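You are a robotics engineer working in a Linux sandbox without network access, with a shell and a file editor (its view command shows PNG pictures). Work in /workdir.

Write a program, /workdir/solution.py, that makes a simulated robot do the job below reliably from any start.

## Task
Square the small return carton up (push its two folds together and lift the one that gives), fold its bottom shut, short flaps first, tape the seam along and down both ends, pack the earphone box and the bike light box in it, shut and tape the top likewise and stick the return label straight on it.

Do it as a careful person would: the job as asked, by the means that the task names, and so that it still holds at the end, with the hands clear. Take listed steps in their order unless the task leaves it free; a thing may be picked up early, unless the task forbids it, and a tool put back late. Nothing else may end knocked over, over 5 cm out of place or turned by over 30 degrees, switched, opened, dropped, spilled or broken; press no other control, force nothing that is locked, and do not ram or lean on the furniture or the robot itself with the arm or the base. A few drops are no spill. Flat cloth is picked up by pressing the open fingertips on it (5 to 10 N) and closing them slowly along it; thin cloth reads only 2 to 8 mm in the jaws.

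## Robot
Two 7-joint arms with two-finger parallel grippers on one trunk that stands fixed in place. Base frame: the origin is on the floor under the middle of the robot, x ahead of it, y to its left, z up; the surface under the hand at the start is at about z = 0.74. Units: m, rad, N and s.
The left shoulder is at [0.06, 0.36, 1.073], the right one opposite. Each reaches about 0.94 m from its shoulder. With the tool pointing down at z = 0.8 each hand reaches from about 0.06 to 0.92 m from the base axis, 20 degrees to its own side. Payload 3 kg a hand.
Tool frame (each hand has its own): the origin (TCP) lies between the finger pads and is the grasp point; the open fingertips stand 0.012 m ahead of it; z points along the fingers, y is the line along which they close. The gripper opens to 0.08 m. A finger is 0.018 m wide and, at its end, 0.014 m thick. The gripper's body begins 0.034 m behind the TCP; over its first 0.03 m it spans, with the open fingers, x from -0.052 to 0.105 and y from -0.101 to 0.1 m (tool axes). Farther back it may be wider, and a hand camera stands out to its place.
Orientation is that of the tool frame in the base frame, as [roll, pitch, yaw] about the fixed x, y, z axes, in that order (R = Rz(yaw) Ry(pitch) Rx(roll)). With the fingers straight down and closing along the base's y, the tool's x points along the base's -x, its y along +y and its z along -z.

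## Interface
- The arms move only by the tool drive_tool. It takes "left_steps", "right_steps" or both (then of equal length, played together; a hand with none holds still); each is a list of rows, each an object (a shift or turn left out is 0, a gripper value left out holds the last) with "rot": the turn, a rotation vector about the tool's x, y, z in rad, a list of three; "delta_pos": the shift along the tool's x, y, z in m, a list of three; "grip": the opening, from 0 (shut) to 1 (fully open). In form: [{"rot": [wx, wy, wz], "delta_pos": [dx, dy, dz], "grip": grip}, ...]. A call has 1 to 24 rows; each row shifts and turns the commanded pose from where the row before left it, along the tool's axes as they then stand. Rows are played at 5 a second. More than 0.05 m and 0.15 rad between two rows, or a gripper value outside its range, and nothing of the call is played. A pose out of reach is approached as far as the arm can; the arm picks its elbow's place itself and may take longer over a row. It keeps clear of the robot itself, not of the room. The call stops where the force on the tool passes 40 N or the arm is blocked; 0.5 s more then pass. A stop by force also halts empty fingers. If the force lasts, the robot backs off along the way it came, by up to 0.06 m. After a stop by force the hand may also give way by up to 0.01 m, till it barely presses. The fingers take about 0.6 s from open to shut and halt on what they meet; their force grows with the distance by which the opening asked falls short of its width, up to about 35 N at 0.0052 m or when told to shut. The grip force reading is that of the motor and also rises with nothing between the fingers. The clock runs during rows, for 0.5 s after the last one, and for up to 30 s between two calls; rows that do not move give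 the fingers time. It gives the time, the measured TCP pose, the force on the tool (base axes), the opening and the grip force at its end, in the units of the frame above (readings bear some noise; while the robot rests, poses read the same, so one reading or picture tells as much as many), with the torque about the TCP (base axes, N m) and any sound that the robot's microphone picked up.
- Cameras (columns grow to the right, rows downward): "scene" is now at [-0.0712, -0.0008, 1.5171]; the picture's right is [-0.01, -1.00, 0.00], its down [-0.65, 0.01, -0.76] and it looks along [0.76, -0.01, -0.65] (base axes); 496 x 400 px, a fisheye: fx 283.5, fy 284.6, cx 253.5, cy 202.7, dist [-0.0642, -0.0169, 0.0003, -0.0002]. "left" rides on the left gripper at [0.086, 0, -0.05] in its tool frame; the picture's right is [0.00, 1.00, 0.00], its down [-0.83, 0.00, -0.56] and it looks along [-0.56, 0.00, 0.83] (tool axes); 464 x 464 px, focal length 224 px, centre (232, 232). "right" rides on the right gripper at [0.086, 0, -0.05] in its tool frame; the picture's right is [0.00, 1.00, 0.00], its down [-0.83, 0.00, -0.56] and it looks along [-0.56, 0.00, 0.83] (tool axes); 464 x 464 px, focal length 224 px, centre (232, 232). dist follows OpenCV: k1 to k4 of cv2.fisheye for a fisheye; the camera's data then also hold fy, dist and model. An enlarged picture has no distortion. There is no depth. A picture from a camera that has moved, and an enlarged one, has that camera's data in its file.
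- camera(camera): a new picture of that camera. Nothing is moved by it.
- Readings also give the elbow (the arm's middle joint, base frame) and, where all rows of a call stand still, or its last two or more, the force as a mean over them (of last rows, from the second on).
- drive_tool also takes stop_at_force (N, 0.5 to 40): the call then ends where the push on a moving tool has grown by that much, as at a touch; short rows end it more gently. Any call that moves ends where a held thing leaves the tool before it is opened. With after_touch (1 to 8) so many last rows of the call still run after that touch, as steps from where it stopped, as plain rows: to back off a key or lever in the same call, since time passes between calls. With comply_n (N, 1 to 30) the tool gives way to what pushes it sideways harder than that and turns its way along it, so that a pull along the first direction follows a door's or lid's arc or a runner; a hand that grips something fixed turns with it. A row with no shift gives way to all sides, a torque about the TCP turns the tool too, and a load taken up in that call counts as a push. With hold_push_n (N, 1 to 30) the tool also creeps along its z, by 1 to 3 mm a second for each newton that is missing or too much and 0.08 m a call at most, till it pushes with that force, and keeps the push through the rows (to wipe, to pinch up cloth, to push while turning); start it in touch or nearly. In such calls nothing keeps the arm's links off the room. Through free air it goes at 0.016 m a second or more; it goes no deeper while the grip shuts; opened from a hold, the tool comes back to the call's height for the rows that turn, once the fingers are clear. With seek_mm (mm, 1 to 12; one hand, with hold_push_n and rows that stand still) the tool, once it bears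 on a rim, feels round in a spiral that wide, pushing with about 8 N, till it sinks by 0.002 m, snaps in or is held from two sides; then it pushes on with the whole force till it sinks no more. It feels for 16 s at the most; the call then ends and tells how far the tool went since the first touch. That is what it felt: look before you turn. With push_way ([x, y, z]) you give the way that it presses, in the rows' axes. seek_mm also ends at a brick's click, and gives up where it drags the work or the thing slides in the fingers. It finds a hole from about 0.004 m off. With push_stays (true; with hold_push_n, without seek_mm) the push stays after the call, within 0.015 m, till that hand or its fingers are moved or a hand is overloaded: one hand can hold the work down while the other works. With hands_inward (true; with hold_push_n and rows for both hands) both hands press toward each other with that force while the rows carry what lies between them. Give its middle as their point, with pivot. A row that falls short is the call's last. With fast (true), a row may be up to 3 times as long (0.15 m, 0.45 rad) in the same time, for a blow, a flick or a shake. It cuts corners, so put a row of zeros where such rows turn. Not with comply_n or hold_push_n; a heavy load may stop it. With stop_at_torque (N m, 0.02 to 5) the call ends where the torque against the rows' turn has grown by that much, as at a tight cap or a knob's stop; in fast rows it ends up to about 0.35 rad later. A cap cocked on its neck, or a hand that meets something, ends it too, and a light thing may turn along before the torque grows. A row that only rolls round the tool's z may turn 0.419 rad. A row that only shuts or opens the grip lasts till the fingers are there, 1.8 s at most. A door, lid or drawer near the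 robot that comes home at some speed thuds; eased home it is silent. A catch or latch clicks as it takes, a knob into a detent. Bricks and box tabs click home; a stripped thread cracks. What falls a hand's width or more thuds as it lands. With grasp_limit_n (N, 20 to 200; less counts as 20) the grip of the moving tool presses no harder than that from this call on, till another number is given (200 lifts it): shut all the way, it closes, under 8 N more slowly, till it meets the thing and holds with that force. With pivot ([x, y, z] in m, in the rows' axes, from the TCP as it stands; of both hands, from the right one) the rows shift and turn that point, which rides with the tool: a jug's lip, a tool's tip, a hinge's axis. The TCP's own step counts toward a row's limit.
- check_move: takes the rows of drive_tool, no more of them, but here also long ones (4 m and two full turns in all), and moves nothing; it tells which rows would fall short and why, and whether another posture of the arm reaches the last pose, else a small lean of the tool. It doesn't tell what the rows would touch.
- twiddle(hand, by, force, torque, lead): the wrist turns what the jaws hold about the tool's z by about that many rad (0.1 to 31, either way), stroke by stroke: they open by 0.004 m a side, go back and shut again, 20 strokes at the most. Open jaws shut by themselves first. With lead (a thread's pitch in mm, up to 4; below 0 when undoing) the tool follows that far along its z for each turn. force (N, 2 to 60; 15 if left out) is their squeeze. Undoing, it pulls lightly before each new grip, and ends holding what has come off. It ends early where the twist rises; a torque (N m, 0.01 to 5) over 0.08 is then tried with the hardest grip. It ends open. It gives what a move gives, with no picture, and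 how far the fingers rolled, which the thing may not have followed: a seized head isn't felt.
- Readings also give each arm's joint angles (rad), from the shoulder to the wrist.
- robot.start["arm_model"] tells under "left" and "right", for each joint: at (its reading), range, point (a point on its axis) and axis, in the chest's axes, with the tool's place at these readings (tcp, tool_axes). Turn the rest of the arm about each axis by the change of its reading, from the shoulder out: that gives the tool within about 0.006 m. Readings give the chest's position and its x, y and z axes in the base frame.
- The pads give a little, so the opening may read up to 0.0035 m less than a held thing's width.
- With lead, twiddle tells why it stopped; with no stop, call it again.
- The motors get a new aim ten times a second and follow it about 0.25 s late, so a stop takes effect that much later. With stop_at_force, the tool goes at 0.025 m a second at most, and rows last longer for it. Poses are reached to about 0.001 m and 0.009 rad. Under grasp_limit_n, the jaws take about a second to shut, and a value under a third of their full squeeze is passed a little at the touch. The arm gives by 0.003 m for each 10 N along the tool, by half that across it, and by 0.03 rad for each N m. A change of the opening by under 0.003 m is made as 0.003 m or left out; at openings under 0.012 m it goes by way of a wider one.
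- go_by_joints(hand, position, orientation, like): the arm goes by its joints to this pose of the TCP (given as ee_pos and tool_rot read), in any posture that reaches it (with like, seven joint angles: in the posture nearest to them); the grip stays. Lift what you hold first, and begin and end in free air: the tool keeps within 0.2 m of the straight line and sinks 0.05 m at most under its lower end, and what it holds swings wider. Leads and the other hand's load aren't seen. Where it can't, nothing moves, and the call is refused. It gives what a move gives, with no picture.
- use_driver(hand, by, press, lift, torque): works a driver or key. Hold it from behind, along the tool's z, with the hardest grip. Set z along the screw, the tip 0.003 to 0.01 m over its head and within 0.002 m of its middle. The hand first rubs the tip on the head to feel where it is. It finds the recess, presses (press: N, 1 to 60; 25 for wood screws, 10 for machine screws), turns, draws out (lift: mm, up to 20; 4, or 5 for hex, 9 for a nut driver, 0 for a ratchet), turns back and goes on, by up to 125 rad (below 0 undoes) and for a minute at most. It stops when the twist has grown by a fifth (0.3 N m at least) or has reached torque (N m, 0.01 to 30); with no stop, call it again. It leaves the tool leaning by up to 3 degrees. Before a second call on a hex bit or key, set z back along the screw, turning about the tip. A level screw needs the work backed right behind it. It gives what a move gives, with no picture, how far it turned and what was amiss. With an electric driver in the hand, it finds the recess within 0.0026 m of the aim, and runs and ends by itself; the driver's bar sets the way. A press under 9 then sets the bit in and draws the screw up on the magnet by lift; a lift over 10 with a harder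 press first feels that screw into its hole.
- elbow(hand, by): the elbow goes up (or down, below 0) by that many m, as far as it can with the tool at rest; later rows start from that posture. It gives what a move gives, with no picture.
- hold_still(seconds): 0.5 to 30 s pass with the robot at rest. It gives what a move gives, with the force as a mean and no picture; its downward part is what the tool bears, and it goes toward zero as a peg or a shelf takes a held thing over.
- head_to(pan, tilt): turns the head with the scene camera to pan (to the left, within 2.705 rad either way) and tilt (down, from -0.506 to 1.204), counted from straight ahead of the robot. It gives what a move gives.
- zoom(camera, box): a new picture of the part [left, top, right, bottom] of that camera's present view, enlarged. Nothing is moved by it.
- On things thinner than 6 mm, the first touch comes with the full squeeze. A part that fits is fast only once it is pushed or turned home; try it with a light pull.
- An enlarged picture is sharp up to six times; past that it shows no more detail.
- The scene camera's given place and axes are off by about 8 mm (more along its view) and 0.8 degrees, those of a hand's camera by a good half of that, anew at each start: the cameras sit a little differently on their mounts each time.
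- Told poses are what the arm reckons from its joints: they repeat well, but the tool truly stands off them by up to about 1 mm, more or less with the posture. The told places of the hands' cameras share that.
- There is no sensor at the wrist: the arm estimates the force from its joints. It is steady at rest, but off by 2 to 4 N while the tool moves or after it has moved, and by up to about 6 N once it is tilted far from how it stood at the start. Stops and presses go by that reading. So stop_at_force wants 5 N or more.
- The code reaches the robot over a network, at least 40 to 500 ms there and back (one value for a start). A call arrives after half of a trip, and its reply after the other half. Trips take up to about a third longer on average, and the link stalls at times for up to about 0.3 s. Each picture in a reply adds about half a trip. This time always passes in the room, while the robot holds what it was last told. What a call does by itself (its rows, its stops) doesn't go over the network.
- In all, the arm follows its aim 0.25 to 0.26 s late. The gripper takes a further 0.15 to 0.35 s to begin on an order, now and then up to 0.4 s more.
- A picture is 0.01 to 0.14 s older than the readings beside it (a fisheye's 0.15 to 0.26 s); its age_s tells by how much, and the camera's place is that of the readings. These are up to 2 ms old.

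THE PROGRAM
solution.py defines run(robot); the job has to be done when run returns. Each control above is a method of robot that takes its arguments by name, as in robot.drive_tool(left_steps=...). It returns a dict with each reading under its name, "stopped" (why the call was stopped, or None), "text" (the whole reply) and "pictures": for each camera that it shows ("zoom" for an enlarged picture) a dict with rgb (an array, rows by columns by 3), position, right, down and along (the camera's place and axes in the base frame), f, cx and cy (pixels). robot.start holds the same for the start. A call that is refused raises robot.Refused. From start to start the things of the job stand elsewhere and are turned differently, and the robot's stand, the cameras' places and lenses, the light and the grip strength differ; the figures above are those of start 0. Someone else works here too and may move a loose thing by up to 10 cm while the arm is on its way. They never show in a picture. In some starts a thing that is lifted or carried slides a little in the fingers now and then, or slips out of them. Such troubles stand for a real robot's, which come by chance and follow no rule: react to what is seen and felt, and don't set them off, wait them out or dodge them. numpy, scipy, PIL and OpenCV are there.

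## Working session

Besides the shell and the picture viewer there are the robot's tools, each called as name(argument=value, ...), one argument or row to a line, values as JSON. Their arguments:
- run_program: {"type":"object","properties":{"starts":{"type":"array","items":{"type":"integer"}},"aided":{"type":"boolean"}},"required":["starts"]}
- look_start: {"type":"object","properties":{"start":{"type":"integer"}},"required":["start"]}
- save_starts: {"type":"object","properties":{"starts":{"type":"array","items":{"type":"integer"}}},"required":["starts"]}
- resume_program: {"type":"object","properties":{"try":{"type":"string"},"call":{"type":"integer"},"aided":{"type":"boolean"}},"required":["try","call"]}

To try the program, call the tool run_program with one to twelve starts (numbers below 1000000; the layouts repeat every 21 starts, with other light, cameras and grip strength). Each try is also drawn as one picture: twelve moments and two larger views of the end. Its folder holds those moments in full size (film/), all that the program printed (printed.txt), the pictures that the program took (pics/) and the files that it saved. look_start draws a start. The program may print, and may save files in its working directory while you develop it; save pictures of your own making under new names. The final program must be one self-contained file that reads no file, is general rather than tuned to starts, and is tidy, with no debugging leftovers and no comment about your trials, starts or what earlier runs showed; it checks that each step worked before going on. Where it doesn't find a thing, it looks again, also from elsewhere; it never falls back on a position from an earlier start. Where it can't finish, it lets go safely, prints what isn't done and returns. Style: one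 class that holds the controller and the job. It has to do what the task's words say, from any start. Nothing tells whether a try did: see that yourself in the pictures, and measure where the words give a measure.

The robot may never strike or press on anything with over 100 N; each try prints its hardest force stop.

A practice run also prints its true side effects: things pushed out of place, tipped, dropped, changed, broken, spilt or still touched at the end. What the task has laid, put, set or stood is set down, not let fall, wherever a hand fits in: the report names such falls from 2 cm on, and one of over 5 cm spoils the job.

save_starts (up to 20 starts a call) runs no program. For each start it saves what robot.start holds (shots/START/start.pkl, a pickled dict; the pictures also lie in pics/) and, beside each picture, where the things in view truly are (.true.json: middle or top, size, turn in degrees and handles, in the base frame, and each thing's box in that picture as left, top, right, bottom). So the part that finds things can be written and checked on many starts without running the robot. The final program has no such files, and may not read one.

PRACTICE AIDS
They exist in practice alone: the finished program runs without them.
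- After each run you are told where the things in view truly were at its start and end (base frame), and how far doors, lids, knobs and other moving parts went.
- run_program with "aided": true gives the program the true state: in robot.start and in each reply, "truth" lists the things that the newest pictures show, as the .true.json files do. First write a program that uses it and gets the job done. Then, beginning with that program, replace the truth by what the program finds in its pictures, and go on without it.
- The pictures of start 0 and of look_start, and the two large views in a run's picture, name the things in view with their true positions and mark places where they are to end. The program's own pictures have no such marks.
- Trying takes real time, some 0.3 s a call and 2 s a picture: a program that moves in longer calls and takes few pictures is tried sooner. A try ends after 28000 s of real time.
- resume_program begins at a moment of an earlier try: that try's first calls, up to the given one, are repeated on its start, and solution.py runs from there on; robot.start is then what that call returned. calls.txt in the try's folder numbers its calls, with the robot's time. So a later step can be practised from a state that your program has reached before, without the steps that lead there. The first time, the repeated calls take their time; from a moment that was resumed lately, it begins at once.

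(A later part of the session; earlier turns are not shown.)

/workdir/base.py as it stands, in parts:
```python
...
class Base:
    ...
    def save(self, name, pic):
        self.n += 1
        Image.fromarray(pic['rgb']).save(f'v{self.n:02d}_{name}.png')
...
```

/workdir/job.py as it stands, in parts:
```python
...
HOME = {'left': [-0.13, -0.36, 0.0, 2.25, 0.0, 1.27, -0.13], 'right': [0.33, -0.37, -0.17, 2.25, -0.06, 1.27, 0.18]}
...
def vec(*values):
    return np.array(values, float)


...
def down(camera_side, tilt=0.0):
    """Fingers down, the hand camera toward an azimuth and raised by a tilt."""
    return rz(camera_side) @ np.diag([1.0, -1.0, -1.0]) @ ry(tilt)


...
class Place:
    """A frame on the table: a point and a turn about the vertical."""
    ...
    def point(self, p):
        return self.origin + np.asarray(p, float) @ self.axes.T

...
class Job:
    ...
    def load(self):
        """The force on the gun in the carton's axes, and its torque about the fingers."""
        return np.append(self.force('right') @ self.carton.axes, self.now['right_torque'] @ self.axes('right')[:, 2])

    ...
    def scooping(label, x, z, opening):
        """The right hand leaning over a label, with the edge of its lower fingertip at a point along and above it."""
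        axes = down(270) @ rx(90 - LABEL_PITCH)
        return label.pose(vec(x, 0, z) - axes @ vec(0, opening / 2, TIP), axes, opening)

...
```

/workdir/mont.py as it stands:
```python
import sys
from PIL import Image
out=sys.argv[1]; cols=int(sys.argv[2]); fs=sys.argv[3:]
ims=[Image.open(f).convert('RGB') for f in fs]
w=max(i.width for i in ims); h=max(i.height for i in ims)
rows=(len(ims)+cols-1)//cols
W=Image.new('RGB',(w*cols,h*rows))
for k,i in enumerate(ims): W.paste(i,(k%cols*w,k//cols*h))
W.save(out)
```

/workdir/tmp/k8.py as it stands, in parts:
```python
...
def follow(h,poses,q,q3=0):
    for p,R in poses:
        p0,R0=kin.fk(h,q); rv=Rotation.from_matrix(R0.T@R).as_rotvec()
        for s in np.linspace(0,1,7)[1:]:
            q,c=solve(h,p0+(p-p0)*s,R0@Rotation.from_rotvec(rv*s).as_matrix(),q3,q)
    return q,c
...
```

View /workdir/tmp/m.png

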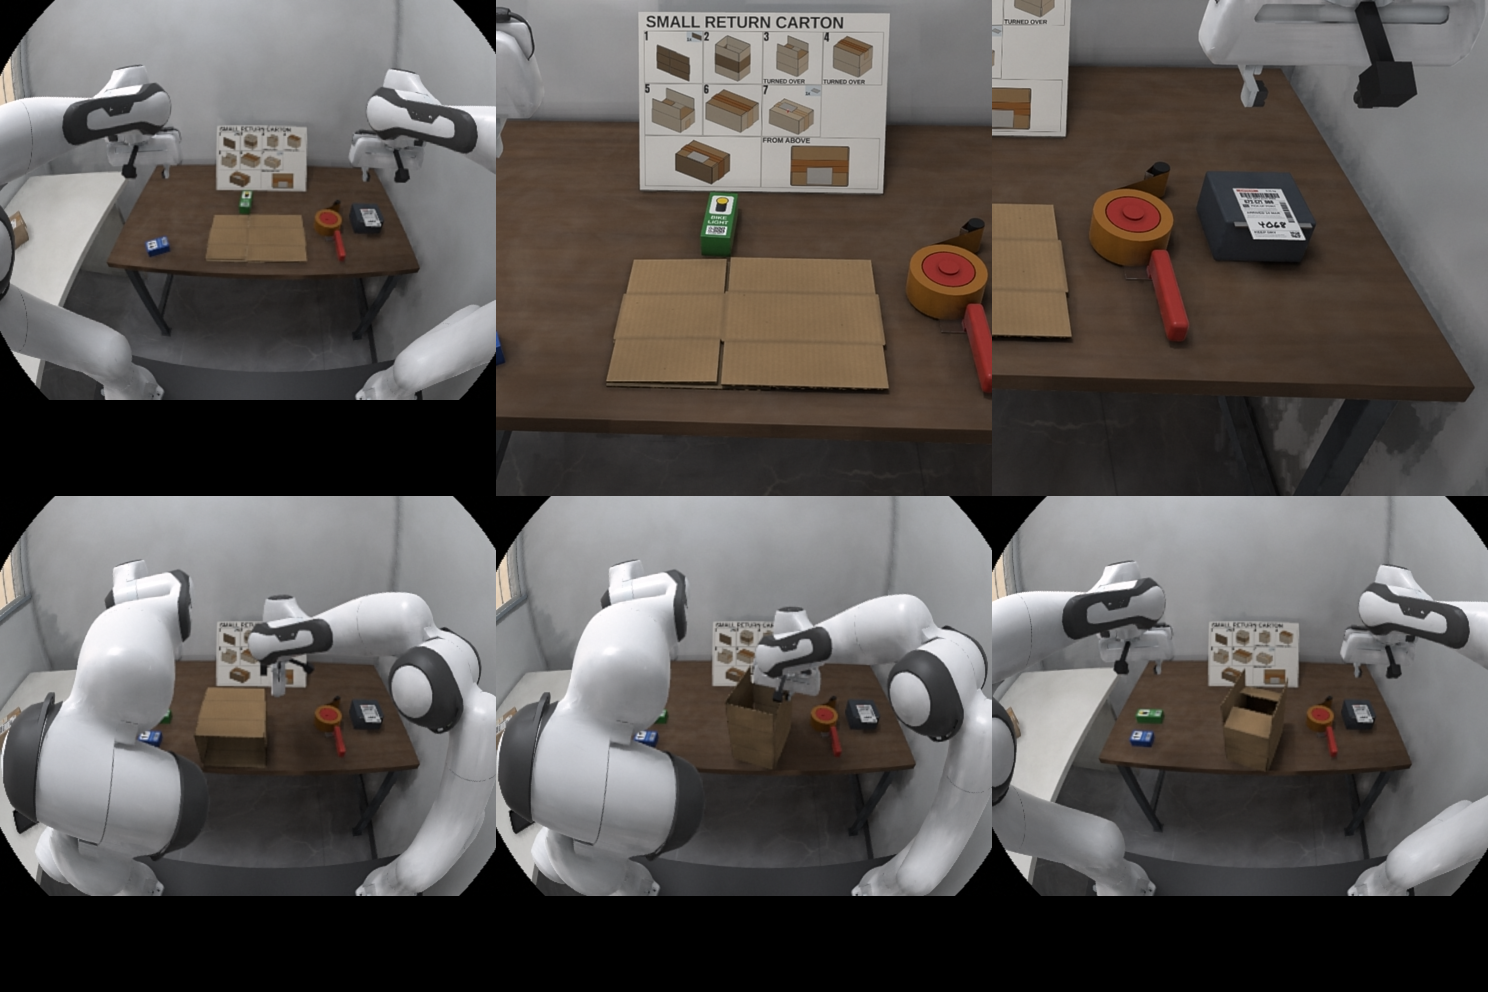

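```bash
cd /workdir && python3 mont.py tmp/m.png 3 shots/0/pics/000_left.png shots/5/pics/000_right.png shots/9/pics/000_left.png shots/12/pics/000_right.png shots/16/pics/000_left.png shots/19/pics/000_right.png; for s in 0 5 9 12; do cat shots/$s/pics/000_left.json; echo; done; python3 - <<'E'
import pickle,numpy as np
from scipy.spatial.transform import Rotation as R
for s in range(0,20,3):
    d=pickle.load(open(f'/workdir/shots/{s}/start.pkl','rb'))
    for h in ('left','right'):
        A=R.from_euler('xyz',d[h+'_tool_rot']).as_matrix(); p=d['pictures'][h]
        print(s,h,((np.array(p['position'])-d[h+'_ee_pos'])@A).round(4),(np.array(p['along'])@A).round(4),(np.array(p['right'])@A).round(4),p['f'],p['cx'],p['cy'],d[h+'_grip_width'])
E
```

```text
{"position": [0.4415, 0.2234, 1.1011], "right": [0.0002, 1.0, -0.0007], "down": [0.8273, 0.0003, 0.5618], "along": [0.5618, -0.0007, -0.8273], "f": 224.1, "cx": 232.0, "cy": 232.0, "age_s": 0.018}
{"position": [0.3191, 0.3389, 1.0451], "right": [-0.002, 1.0, -0.0011], "down": [0.8278, 0.0022, 0.5609], "along": [0.5609, 0.0003, -0.8279], "f": 224.1, "cx": 232.0, "cy": 232.0, "age_s": 0.019}
{"position": [0.5339, 0.2524, 1.1277], "right": [-0.0008, 1.0, 0.0005], "down": [0.8268, 0.0003, 0.5624], "along": [0.5624, 0.0009, -0.8268], "f": 224.1, "cx": 232.0, "cy": 232.0, "age_s": 0.081}
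{"position": [0.4603, 0.386, 1.045], "right": [-0.0004, 1.0, 0.0001], "down": [0.8272, 0.0003, 0.5618], "along": [0.5618, 0.0002, -0.8272], "f": 224.1, "cx": 232.0, "cy": 232.0, "age_s": 0.033}
0 left [ 0.0882 -0.0008 -0.0496] [-5.618e-01 -7.000e-04  8.273e-01] [4.0e-04 1.0e+00 1.1e-03] 224.1 232.0 232.0 0.08
0 right [ 0.0863  0.0006 -0.0494] [-0.562  -0.0018  0.8272] [-0.0013  1.      0.0013] 224.1 232.0 232.0 0.08
3 left [ 0.0881 -0.001  -0.0493] [-5.622e-01  3.000e-04  8.270e-01] [-0.0014  1.     -0.0013] 224.1 232.0 232.0 0.08
3 right [ 0.0864  0.0007 -0.0495] [-5.619e-01 -2.000e-04  8.272e-01] [-4.e-04  1.e+00 -1.e-04] 224.1 232.0 232.0 0.08
6 left [ 0.0879 -0.0004 -0.0495] [-5.613e-01 -6.000e-04  8.276e-01] [-2.e-04  1.e+00  4.e-04] 224.1 232.0 232.0 0.0802
6 right [ 0.086   0.0008 -0.0494] [-5.615e-01 -6.000e-04  8.275e-01] [-6.e-04  1.e+00  2.e-04] 224.1 232.0 232.0 0.0802
9 left [ 0.0881 -0.0007 -0.0494] [-5.641e-01  8.000e-04  8.257e-01] [ 1.2e-03  1.0e+00 -1.0e-04] 224.1 232.0 232.0 0.0799
9 right [ 0.0862 -0.0001 -0.0495] [-0.5625  0.0015  0.8268] [ 6.0e-04  1.0e+00 -1.5e-03] 224.1 232.0 232.0 0.0799
12 left [ 0.088  -0.0009 -0.0497] [-0.5618 -0.001   0.8272] [-1.2e-03  1.0e+00  3.0e-04] 224.1 232.0 232.0 0.08
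12 right [ 0.0861  0.0004 -0.0492] [-5.622e-01 -6.000e-04  8.270e-01] [-8.e-04  1.e+00  1.e-04] 224.1 232.0 232.0 0.08
15 left [ 0.0881 -0.0009 -0.0494] [-0.5612  0.0009  0.8277] [ 1.1e-03  1.0e+00 -4.0e-04] 224.1 232.0 232.0 0.08
15 right [ 0.0867  0.0004 -0.0495] [-5.615e-01 -1.000e-04  8.274e-01] [0.0017 1.     0.0013] 224.1 232.0 232.0 0.08
18 left [ 0.0883 -0.0008 -0.0496] [-0.5617  0.0019  0.8273] [ 0.0011  1.     -0.0016] 224.1 232.0 232.0 0.0799
18 right [ 0.0863  0.0007 -0.0499] [-5.614e-01  3.000e-04  8.275e-01] [-3.e-04  1.e+00 -6.e-04] 224.1 232.0 232.0 0.0799
```

View /workdir/tmp/m.png

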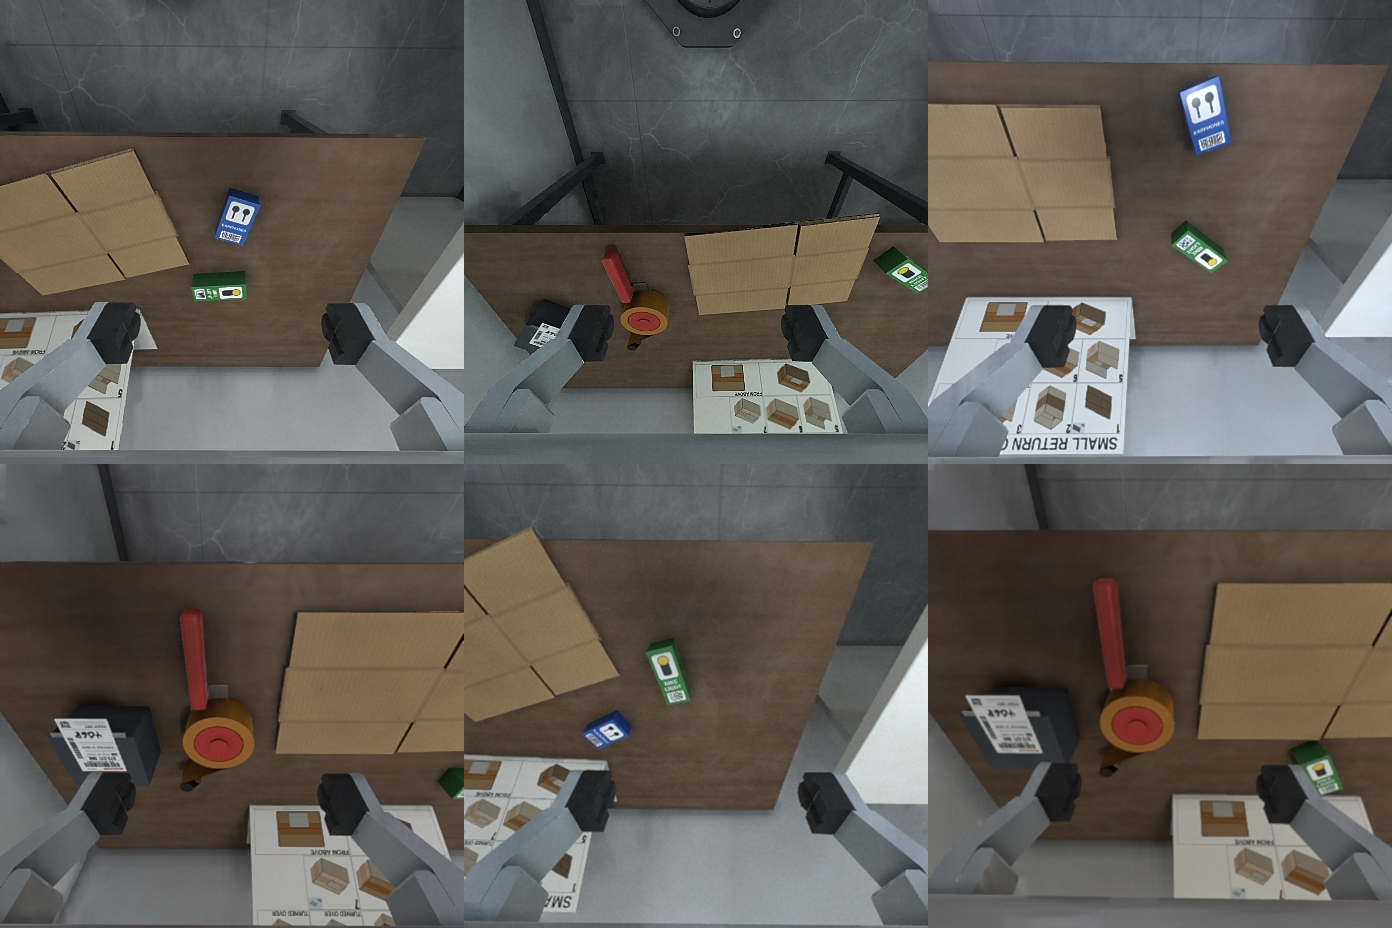

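```bash
cd /workdir && python3 - <<'E'
import cv2,numpy as np
from PIL import Image
ims=[]
for f in ['shots/0/pics/000_left.png','shots/16/pics/000_left.png','shots/9/pics/000_left.png']:
    a=np.array(Image.open(f).convert('RGB'))
    c=a[285:464,290:464]
    c=cv2.resize(c,None,fx=3,fy=3,interpolation=cv2.INTER_CUBIC)
    c=(255*(c/255.)**0.6).astype(np.uint8); ims.append(c)
Image.fromarray(np.hstack(ims)).save('tmp/m.png')
E
cat shots/0/pics/000_left.true.json | head -c 3500; echo; cat tmp/hand.py | head -30; ls tmp *.py
```

```text
{"time_s": 0.0, "things": [{"name": "small return carton", "centre": [0.683, 0.001, 0.742], "size": [0.22, 0.096, 0.004], "yaw": -75.0, "tilt": 0, "foot_top_z": [0.74, 0.743], "box": [77, 191, 179, 236]}, {"name": "earphone box", "centre": [0.651, 0.232, 0.757], "size": [0.054, 0.088, 0.034], "yaw": 72.0, "tilt": 0, "foot_top_z": [0.74, 0.774], "box": [214, 188, 261, 245]}, {"name": "small return carton inside", "top": [0.643, -0.01, 0.818], "size": [0.208, 0.138], "yaw": -75.0}, {"name": "bike light box", "centre": [0.826, 0.199, 0.76], "size": [0.046, 0.115, 0.04], "yaw": 5.0, "tilt": 0, "foot_top_z": [0.74, 0.78], "box": [191, 271, 247, 301]}, {"name": "return label", "centre": [0.702, -0.516, 0.815], "size": [0.066, 0.1, 0.0], "yaw": -107.0, "tilt": 0, "foot_top_z": [0.814, 0.816]}, {"name": "small return carton back bottom flap", "centre": [0.638, -0.166, 0.751], "handles": [[0.618, -0.208, 0.751]], "moves": "turns", "axis": [0.25, -0.97, 0.0], "pivot": [0.675, -0.156, 0.751], "now": 0.0, "shut_open": [90.0, 0.0], "box": [0, 173, 76, 232]}, {"name": "small return carton left bottom flap", "centre": [0.595, 0.014, 0.748], "handles": [[0.572, -0.017, 0.749]], "moves": "turns", "axis": [0.25, -0.97, 0.03], "pivot": [0.632, 0.024, 0.748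], "now": 0.0, "shut_open": [90.0, 0.0], "box": [51, 151, 155, 215]}, {"name": "small return carton left wall", "centre": [0.674, 0.035, 0.748], "moves": "turns", "axis": [-0.97, -0.25, 0.0], "pivot": [0.694, -0.038, 0.749], "now": 2.0, "shut_open": [90.0, 0.0], "box": [79, 194, 177, 252]}, {"name": "small return carton back wall", "centre": [0.721, -0.144, 0.751], "moves": "turns", "axis": [-0.97, -0.25, 0.0], "pivot": [0.749, -0.25, 0.749], "now": 178.0, "shut_open": [90.0, 0.0], "box": [0, 212, 108, 273]}, {"name": "red tape gun", "centre": [0.729, -0.347, 0.769], "size": [0.307, 0.125, 0.058], "yaw": -7.0, "tilt": 0, "foot_top_z": [0.74, 0.798], "handles": [[0.634, -0.353, 0.769]]}, {"name": "small return carton front bottom flap", "centre": [0.6, -0.021, 0.742], "handles": [[0.562, 0.006, 0.742]], "moves": "turns", "axis": [-0.25, 0.97, 0.0], "pivot": [0.637, -0.011, 0.742], "now": 0.0, "shut_open": [90.0, 0.0], "box": [17, 147, 155, 212]}, {"name": "small return carton left top flap", "centre": [0.754, 0.056, 0.748], "handles": [[0.783, 0.063, 0.748]], "moves": "turns", "axis": [-0.25, 0.97, -0.03], "pivot": [0.717, 0.046, 0.748], "now": 0.0, "shut_open": [90.0, 0.0], "box": [108, 236, 189, 278]}, {"name": "small return carton front top flap", "centre": [0.767, 0.023, 0.742], "handles": [[0.796, 0.03, 0.742]], "moves": "turns", "axis": [0.25, -0.97, 0.0], "pivot": [0.73, 0.013, 0.742], "now": 0.0, "shut_open": [90.0, 0.0], "box": [108, 236, 190, 277]}, {"name": "small return carton back top flap", "centre": [0.805, -0.122, 0.751], "handles": [[0.834, -0.115, 0.751]], "moves": "turns", "axis": [-0.25, 0.97, 0.0], "pivot": [0.768, -0.132, 0.751], "now": 0.0, "shut_open": [90.0, 0.0], "box": [19, 254, 126, 295]}]}
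import sys; sys.path.insert(0,'/workdir')
import numpy as np
from job import *
from scipy.spatial import cKDTree
def boxpts(x,y,z,d=.006):
    g=[np.linspace(a,b,max(2,int(abs(b-a)/d)+1)) for a,b in (x,y,z)]
    P=np.stack(np.meshgrid(*g,indexing='ij'),-1); m=np.ones(P.shape[:3],bool); m[1:-1,1:-1,1:-1]=False
    return P[m]
def cyl(r,z0,z1):
    a,z=np.meshgrid(np.linspace(0,6.28,40),np.arange(z0,z1,.008)); return np.c_[r*np.cos(a).ravel(),r*np.sin(a).ravel(),z.ravel()]
def hand(w):
    P=[boxpts((-.009,.009),(s*w/2,s*(w/2+.013)),(-.007,.012),.004) for s in (1,-1)]+[boxpts((-.01,.01),(s*w/2,s*(w/2+.025)),(-.034,-.012)) for s in (1,-1)]
    P+=[boxpts((-.022,.022),(-.102,.102),(-.105,-.034)),boxpts((-.052,-.028),(-.017,.017),(-.079,-.04)),boxpts((.07,.105),(-.015,.015),(-.079,-.045)),boxpts((.02,.08),(-.01,.01),(-.09,-.07)),cyl(.05,-.28,-.105),boxpts((-.03,.03),(-.09,0),(-.145,-.11))]
    return np.vstack(P)
def world(P,p,R): return P@R.T+p
def gap(A,B): return cKDTree(A).query(B)[0].min()
if __name__=='__main__':
    t=60; R=down(270)@rx(90-t); z=R[:,2]; print(z)
    A=np.vstack([world(hand(w),vec(-.02,0,.002)-.024*z+vec(sin(t),0,cos(t))*w/2,R) for w in (0,.02)])
    T=cKDTree(A); res=[]
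    for x in (.025,.036):
      for cam in range(0,360,15):
        for tilt in range(-30,46,10):
          for roll in range(-30,31,10):
            Rl=down(cam,tilt)@rx(roll); H=hand(0)@Rl.T; low=H[H[:,2].argmin()]
            if low@Rl[:,2]<0.005: continue
            B=H-low+vec(x,0,0); res.append((round(T.query(B[::3])[0].min(),3),x,cam,tilt,roll,round(np.degrees(np.arccos(min(1,-Rl[2,2]))))))
    for lim in (15,25,35):
        print(lim,sorted([r for r in res if r[5]<=lim],reverse=True)[:10])
base.py
dev.py
exp.py
exp0.py
job.py
kin.py
mk2.py
mont.py
solution.py
sq.py
vis.py
x.py

tmp:
all.png
h2.py
hand.py
k1.py
k2.py
k3.py
k4.py
k5.py
k6.py
k7.py
k8.py
lay.py
m.png
m2.png
t1.py
```

View /workdir/tmp/m.png

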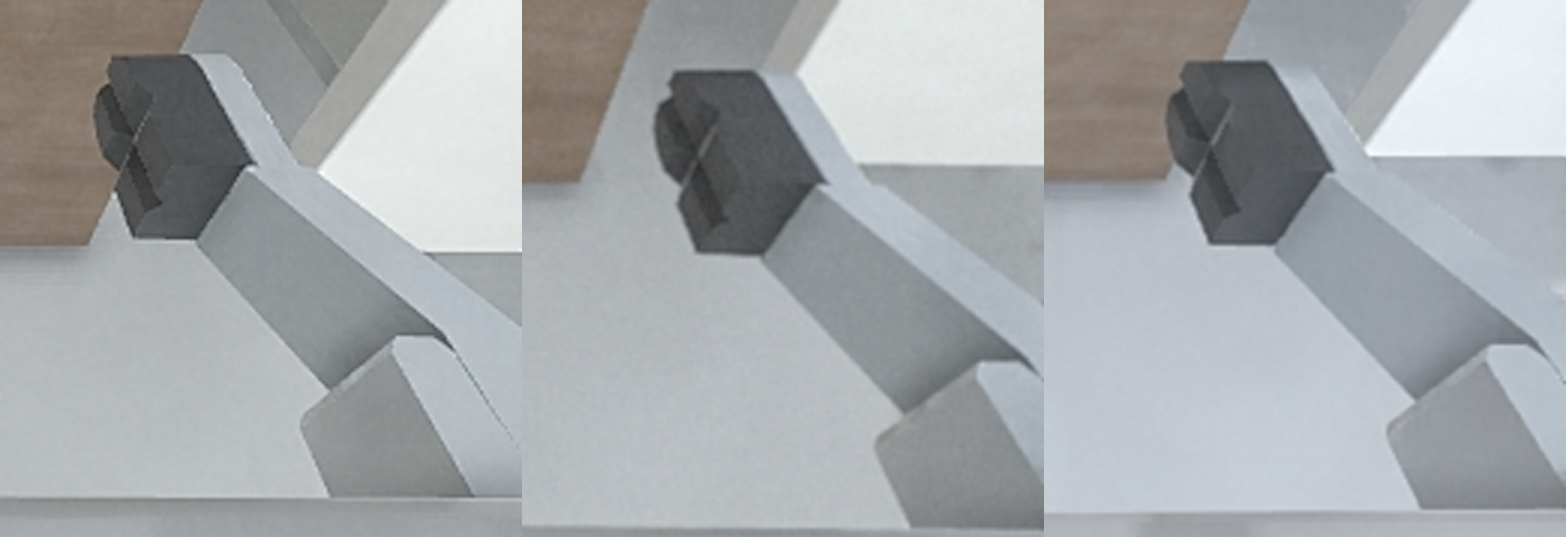

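```bash
cd /workdir && cat kin.py tmp/k8.py; tail -5 runs/059_start1/calls.txt | cut -c1-400; tail -5 runs/059_start1/printed.txt | cut -c1-600; python3 - <<'E'
import json,glob
for s in range(20):
    T={}
    for f in glob.glob(f'/workdir/shots/{s}/pics/*.true.json'):
        for t in json.load(open(f))['things']: T[t['name']]=t
    g=T.get('red tape gun'); l=T.get('return label')
    print(s, g and (g['centre'][:2],g['yaw']), l and (l['centre'][:2],l['yaw']+90), [(T[k]['centre'][:2],T[k]['yaw']) for k in ('earphone box','bike light box') if k in T], T['small return carton']['centre'][:2], T['small return carton']['yaw'])
E
```

```text
import numpy as np, pickle
from scipy.spatial.transform import Rotation as Rot
from scipy.optimize import least_squares
from base import *
S=pickle.load(open('/workdir/shots/0/start.pkl','rb'))
M={h:{k:np.array(v,float) for k,v in S['arm_model'][h].items()} for h in HANDS}
CH=V(0,0,1.073)
def rod(a,t):
    K=np.array([[0,-a[2],a[1]],[a[2],0,-a[0]],[-a[1],a[0],0]]); return np.eye(3)+np.sin(t)*K+(1-np.cos(t))*K@K
def fk(h,q,full=False):
    m=M[h]; R=np.eye(3); t=np.zeros(3); pts=[]; ax=[]
    for i in range(7):
        a=m['axis'][i]/np.linalg.norm(m['axis'][i]); p=m['point'][i]
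        pts.append(R@p+t+CH); ax.append(R@a)
        Ri=rod(a,q[i]-m['at'][i]); t=t+R@(p-Ri@p); R=R@Ri
    p=R@m['tcp']+t+CH; Rt=R@m['tool_axes'].T
    return (p,Rt,np.array(pts),np.array(ax)) if full else (p,Rt)
def ik(h,p,R,q0,it=150,center=0.02):
    lo,hi=M[h]['range'][:,0],M[h]['range'][:,1]; q=np.array(q0,float)
    for k in range(it):
        pc,Rc,pts,ax=fk(h,q,True)
        e=np.r_[p-pc,0.3*Rot.from_matrix(R@Rc.T).as_rotvec()]
        if np.linalg.norm(e)<2e-4 and k>5: break
        J=np.vstack([np.cross(ax,pc-pts).T,0.3*ax.T])
        Jp=J.T@np.linalg.inv(J@J.T+1e-4*np.eye(6))
        g=-(np.clip(0.35-(hi-q),0,None)-np.clip(0.35-(q-lo),0,None))
        dq=Jp@e+(np.eye(7)-Jp@J)@g*0.5
        dq*=min(1,0.25/max(1e-9,abs(dq).max()))
        q=np.clip(q+dq,lo,hi)
    pc,Rc=fk(h,q); err=np.linalg.norm(np.r_[p-pc,0.3*Rot.from_matrix(R@Rc.T).as_rotvec()])
    return q,err,min((hi-q).min(),(q-lo).min())
HOME={'left':V(0.04,-0.46,0,2.6,0,1.0,0.03),'right':V(0.13,-0.29,0,2.44,0,1.0,0.13)}
def reach(h,p,R,q0=None,n=8):
    q=HOME[h] if q0 is None else q0
    p0,R0=fk(h,q); rv=Rot.from_matrix(R0.T@R).as_rotvec()
    for s in np.linspace(0,1,n+1)[1:]:
        q,err,mg=ik(h,p0+(np.array(p)-p0)*s,R0@Rot.from_rotvec(rv*s).as_matrix(),q,it=40 if s<1 else 200)
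    return q,err,mg
if __name__=='__main__':
    print(fk('right',[0.1,0.77,0,1.25,0.01,1.28,0.1],True)[:3])
    print(fk('right',[0,0,0,0,0,0,0],True))
    print(fk('left',[0,0,0,0,0,0,0],True))
import sys; sys.path.insert(0,'/workdir')
import kin, numpy as np, json
from job import *
from scipy.optimize import least_squares
np.set_printoptions(precision=2,suppress=True,linewidth=200)
def solve(h,p,R,q3,q0):
    def f(x):
        q=np.insert(x,2,q3); pc,Rc=kin.fk(h,q); return np.r_[p-pc,.3*Rotation.from_matrix(R@Rc.T).as_rotvec()]
    r=least_squares(f,np.delete(q0,2)); return np.insert(r.x,2,q3),r.cost
def follow(h,poses,q,q3=0):
    for p,R in poses:
        p0,R0=kin.fk(h,q); rv=Rotation.from_matrix(R0.T@R).as_rotvec()
        for s in np.linspace(0,1,7)[1:]:
            q,c=solve(h,p0+(p-p0)*s,R0@Rotation.from_rotvec(rv*s).as_matrix(),q3,q)
    return q,c
if __name__=='__main__':
  for n in range(20):
    d=json.load(open(f'shots/{n}/pics/000_scene.true.json')); L=d if isinstance(d,list) else [v for v in d.values() if isinstance(v,list)][0]
    t=[t for t in L if t['name']=='return label']
    if not t: print(n,'none'); continue
    t=t[0]; P=Place(*t['centre'][:2],t['yaw']+90,.815); out=[]
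    for side,pitch in ((270,54),(270,62)):
        R=P.axes@down(side)@rx((90-pitch)*(-1 if side==90 else 1))
        q,c=follow('right',[(vec(.55,-.35,1.05),down(side+P.yaw)),(P.point(vec(-.07,0,.05)),R)],np.array(HOME['right']))
        out.append('q5 %.2f q6 %.2f q7 %.2f c%.0e'%(q[4],q[5],q[6],c))
    print(n,P.origin[:2],P.yaw,R[:,2],out)
  for y in (0,.09):
   for yaw in (-18+75*y,10,43,80):
    P=Place(.64-.15*y,y,yaw,.843); out=[]
    for side,pitch in ((270,56),(270,62)):
      for q3 in (0,):
        R=P.axes@down(side)@rx((90-pitch)*(-1 if side==90 else 1))
        q,c=follow('right',[(vec(.6,-.1,1.0),down(side+P.yaw)),(P.point(vec(-.035,0,.02)),R)],np.array(HOME['right']),q3)
        out.append(str(q))
    print(y,yaw,out)
1 2.6 s drive_tool
2 3.6 s go_by_joints
3 3.8 s camera
4 5.2 s drive_tool
           ~~~~~~~~~~~~^^
Refused: it found no way there; nothing moved
0 ([0.729, -0.347], -7.0) ([0.702, -0.516], -17.0) [([0.651, 0.232], 72.0), ([0.826, 0.199], 5.0)] [0.683, 0.001] -75.0
1 None ([0.635, -0.325], -23.0) [([0.612, 0.441], 65.0), ([0.643, 0.555], -48.0)] [0.658, 0.227] -62.0
2 ([0.705, -0.257], 11.0) ([0.729, -0.461], -10.0) [([0.629, 0.406], -59.0), ([0.731, 0.257], -91.0)] [0.673, 0.07] -75.0Traceback (most recent call last):
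  File "<stdin>", line 7, in <module>
KeyError: 'small return carton'
```

```bash
cd /workdir && cat > tmp/k9.py <<'E'
import sys; sys.path.insert(0,'/workdir'); sys.path.insert(0,'/workdir/tmp')
from k8 import *
import glob
for s in range(20):
    T={}
    for f in glob.glob(f'/workdir/shots/{s}/pics/*.true.json'):
        for t in json.load(open(f))['things']: T[t['name']]=t
    l=T.get('return label'); g=T.get('red tape gun')
    if not l: print(s,'none'); continue
    P=Place(*l['centre'][:2],l['yaw']+90,.815)
    q0,c=follow('right',[(P.point(vec(-.05,0,.14)),down(270+P.yaw))],np.array(HOME['right']))
    pre=Job.scooping(P,-.09,.06,.06)[:2]
    q1,c1=follow('right',[pre],q0)
    q2,c2=follow('right',[Job.scooping(P,-.03,-.015,.06)[:2]],q1)
    q3,c3=follow('right',[Job.scooping(P,-.02,.0,.0)[:2]],q2)
    print(s,P.origin[:2],P.yaw,g and g['centre'][:2],q1,q2[4:],q3[4:],'%.0e'%max(c1,c2,c3))
E
python3 tmp/k9.py
```

```text
0 [ 0.7  -0.52] -17.0 [0.729, -0.347] [-0.35  0.32  0.    2.32 -0.85 -0.04 -0.77] [-1.13 -0.04 -0.5 ] [-1.33 -0.05 -0.32] 3e-17
1 [ 0.64 -0.33] -23.0 None [ 0.05  0.14  0.    2.47 -1.33  0.22  0.15] [-1.6   0.19  0.37] [-1.65  0.2   0.43] 6e-17
2 [ 0.73 -0.46] -10.0 [0.705, -0.257] [-0.22  0.34  0.    2.32 -0.47 -0.05 -1.14] [-0.82 -0.06 -0.83] [-1.06 -0.06 -0.6 ] 2e-17
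3 [ 0.74 -0.42] 0.0 [0.719, -0.262] [-0.    0.36  0.    2.26  0.8   0.   -2.38] [ 0.97 -0.01 -2.53] [ 1.14 -0.02 -2.69] 1e-18
4 [ 0.72 -0.36] 26.0 [0.738, -0.129] [ 0.    0.31  0.    2.24  1.1   0.25 -3.06] [ 1.24  0.21 -3.15] [ 1.3   0.21 -3.22] 5e-20
5 [ 0.82 -0.38] -38.0 None [ 0.05  0.55  0.    1.84 -0.81  0.46 -0.17] [-0.83  0.42 -0.2 ] [-0.87  0.41 -0.15] 5e-17
6 [ 0.63 -0.48] 35.0 [0.715, -0.246] [-0.33  0.18  0.    2.38  1.06  0.48 -3.44] [ 1.28  0.39 -3.57] [ 1.29  0.4  -3.61] 6e-19
7 [ 0.74 -0.38] 0.0 [0.719, -0.212] [ 0.04  0.35  0.    2.32  0.42 -0.05 -1.96] [ 0.78 -0.06 -2.27] [ 1.03 -0.06 -2.5 ] 3e-17
8 [ 0.78 -0.52] 8.0 [0.759, -0.287] [-0.22  0.48  0.    2.01  0.85  0.24 -2.72] [ 0.86  0.21 -2.7 ] [ 0.94  0.2  -2.78] 5e-20
9 [ 0.74 -0.47] 0.0 [0.719, -0.312] [-0.09  0.37  0.    2.21  0.91  0.06 -2.56] [ 1.02  0.04 -2.65] [ 1.15  0.03 -2.78] 3e-17
10 [ 0.75 -0.49] 16.0 [0.76, -0.252] [-0.21  0.4   0.    2.1   0.97  0.29 -2.95] [ 1.04  0.24 -2.98] [ 1.1   0.24 -3.05] 4e-20
11 [ 0.71 -0.42] -27.0 [0.722, -0.214] [-0.11  0.31  0.    2.25 -1.12  0.2  -0.14] [-1.27  0.16 -0.04] [-1.34  0.16  0.04] 7e-20
12 [ 0.74 -0.38] 0.0 [0.719, -0.212] [ 0.04  0.35  0.    2.32  0.42 -0.05 -1.96] [ 0.78 -0.06 -2.27] [ 1.03 -0.06 -2.5 ] 3e-17
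13 [ 0.69 -0.39] 17.0 [0.878, -0.22] [-0.    0.26  0.    2.32  1.22  0.16 -3.04] [ 1.41  0.13 -3.2 ] [ 1.48  0.13 -3.28] 9e-20
14 [ 0.79 -0.38] 0.0 [0.769, -0.212] [-0.    0.45  0.    2.16  0.14  0.02 -1.71] [ 0.16  0.01 -1.73] [ 0.26 -0.02 -1.82] 2e-22
15 [ 0.76 -0.4 ] -8.0 None [-0.13  0.39  0.    2.22 -0.6   0.01 -0.96] [-0.72 -0.01 -0.86] [-0.9  -0.02 -0.69] 2e-16
16 [ 0.63 -0.51] 4.0 [0.752, -0.32] [-0.18  0.16  0.    2.45  1.41  0.12 -3.19] [ 1.69  0.11 -3.45] [ 1.76  0.11 -3.53] 2e-19
17 [ 0.66 -0.44] -14.0 None [-0.28  0.23  0.    2.39 -1.37 -0.02 -0.23] [-1.7  -0.02  0.1 ] [-1.84 -0.02  0.24] 7e-19
18 [ 0.69 -0.46] -10.0 [0.792, -0.294] [-0.07  0.28  0.    2.44  0.46 -0.11 -1.94] [ 1.26 -0.09 -2.67] [ 1.51 -0.1  -2.92] 6e-07
19 [ 0.74 -0.42] 0.0 [0.719, -0.262] [-0.    0.36  0.    2.26  0.8   0.   -2.38] [ 0.97 -0.01 -2.53] [ 1.14 -0.02 -2.69] 1e-18
```

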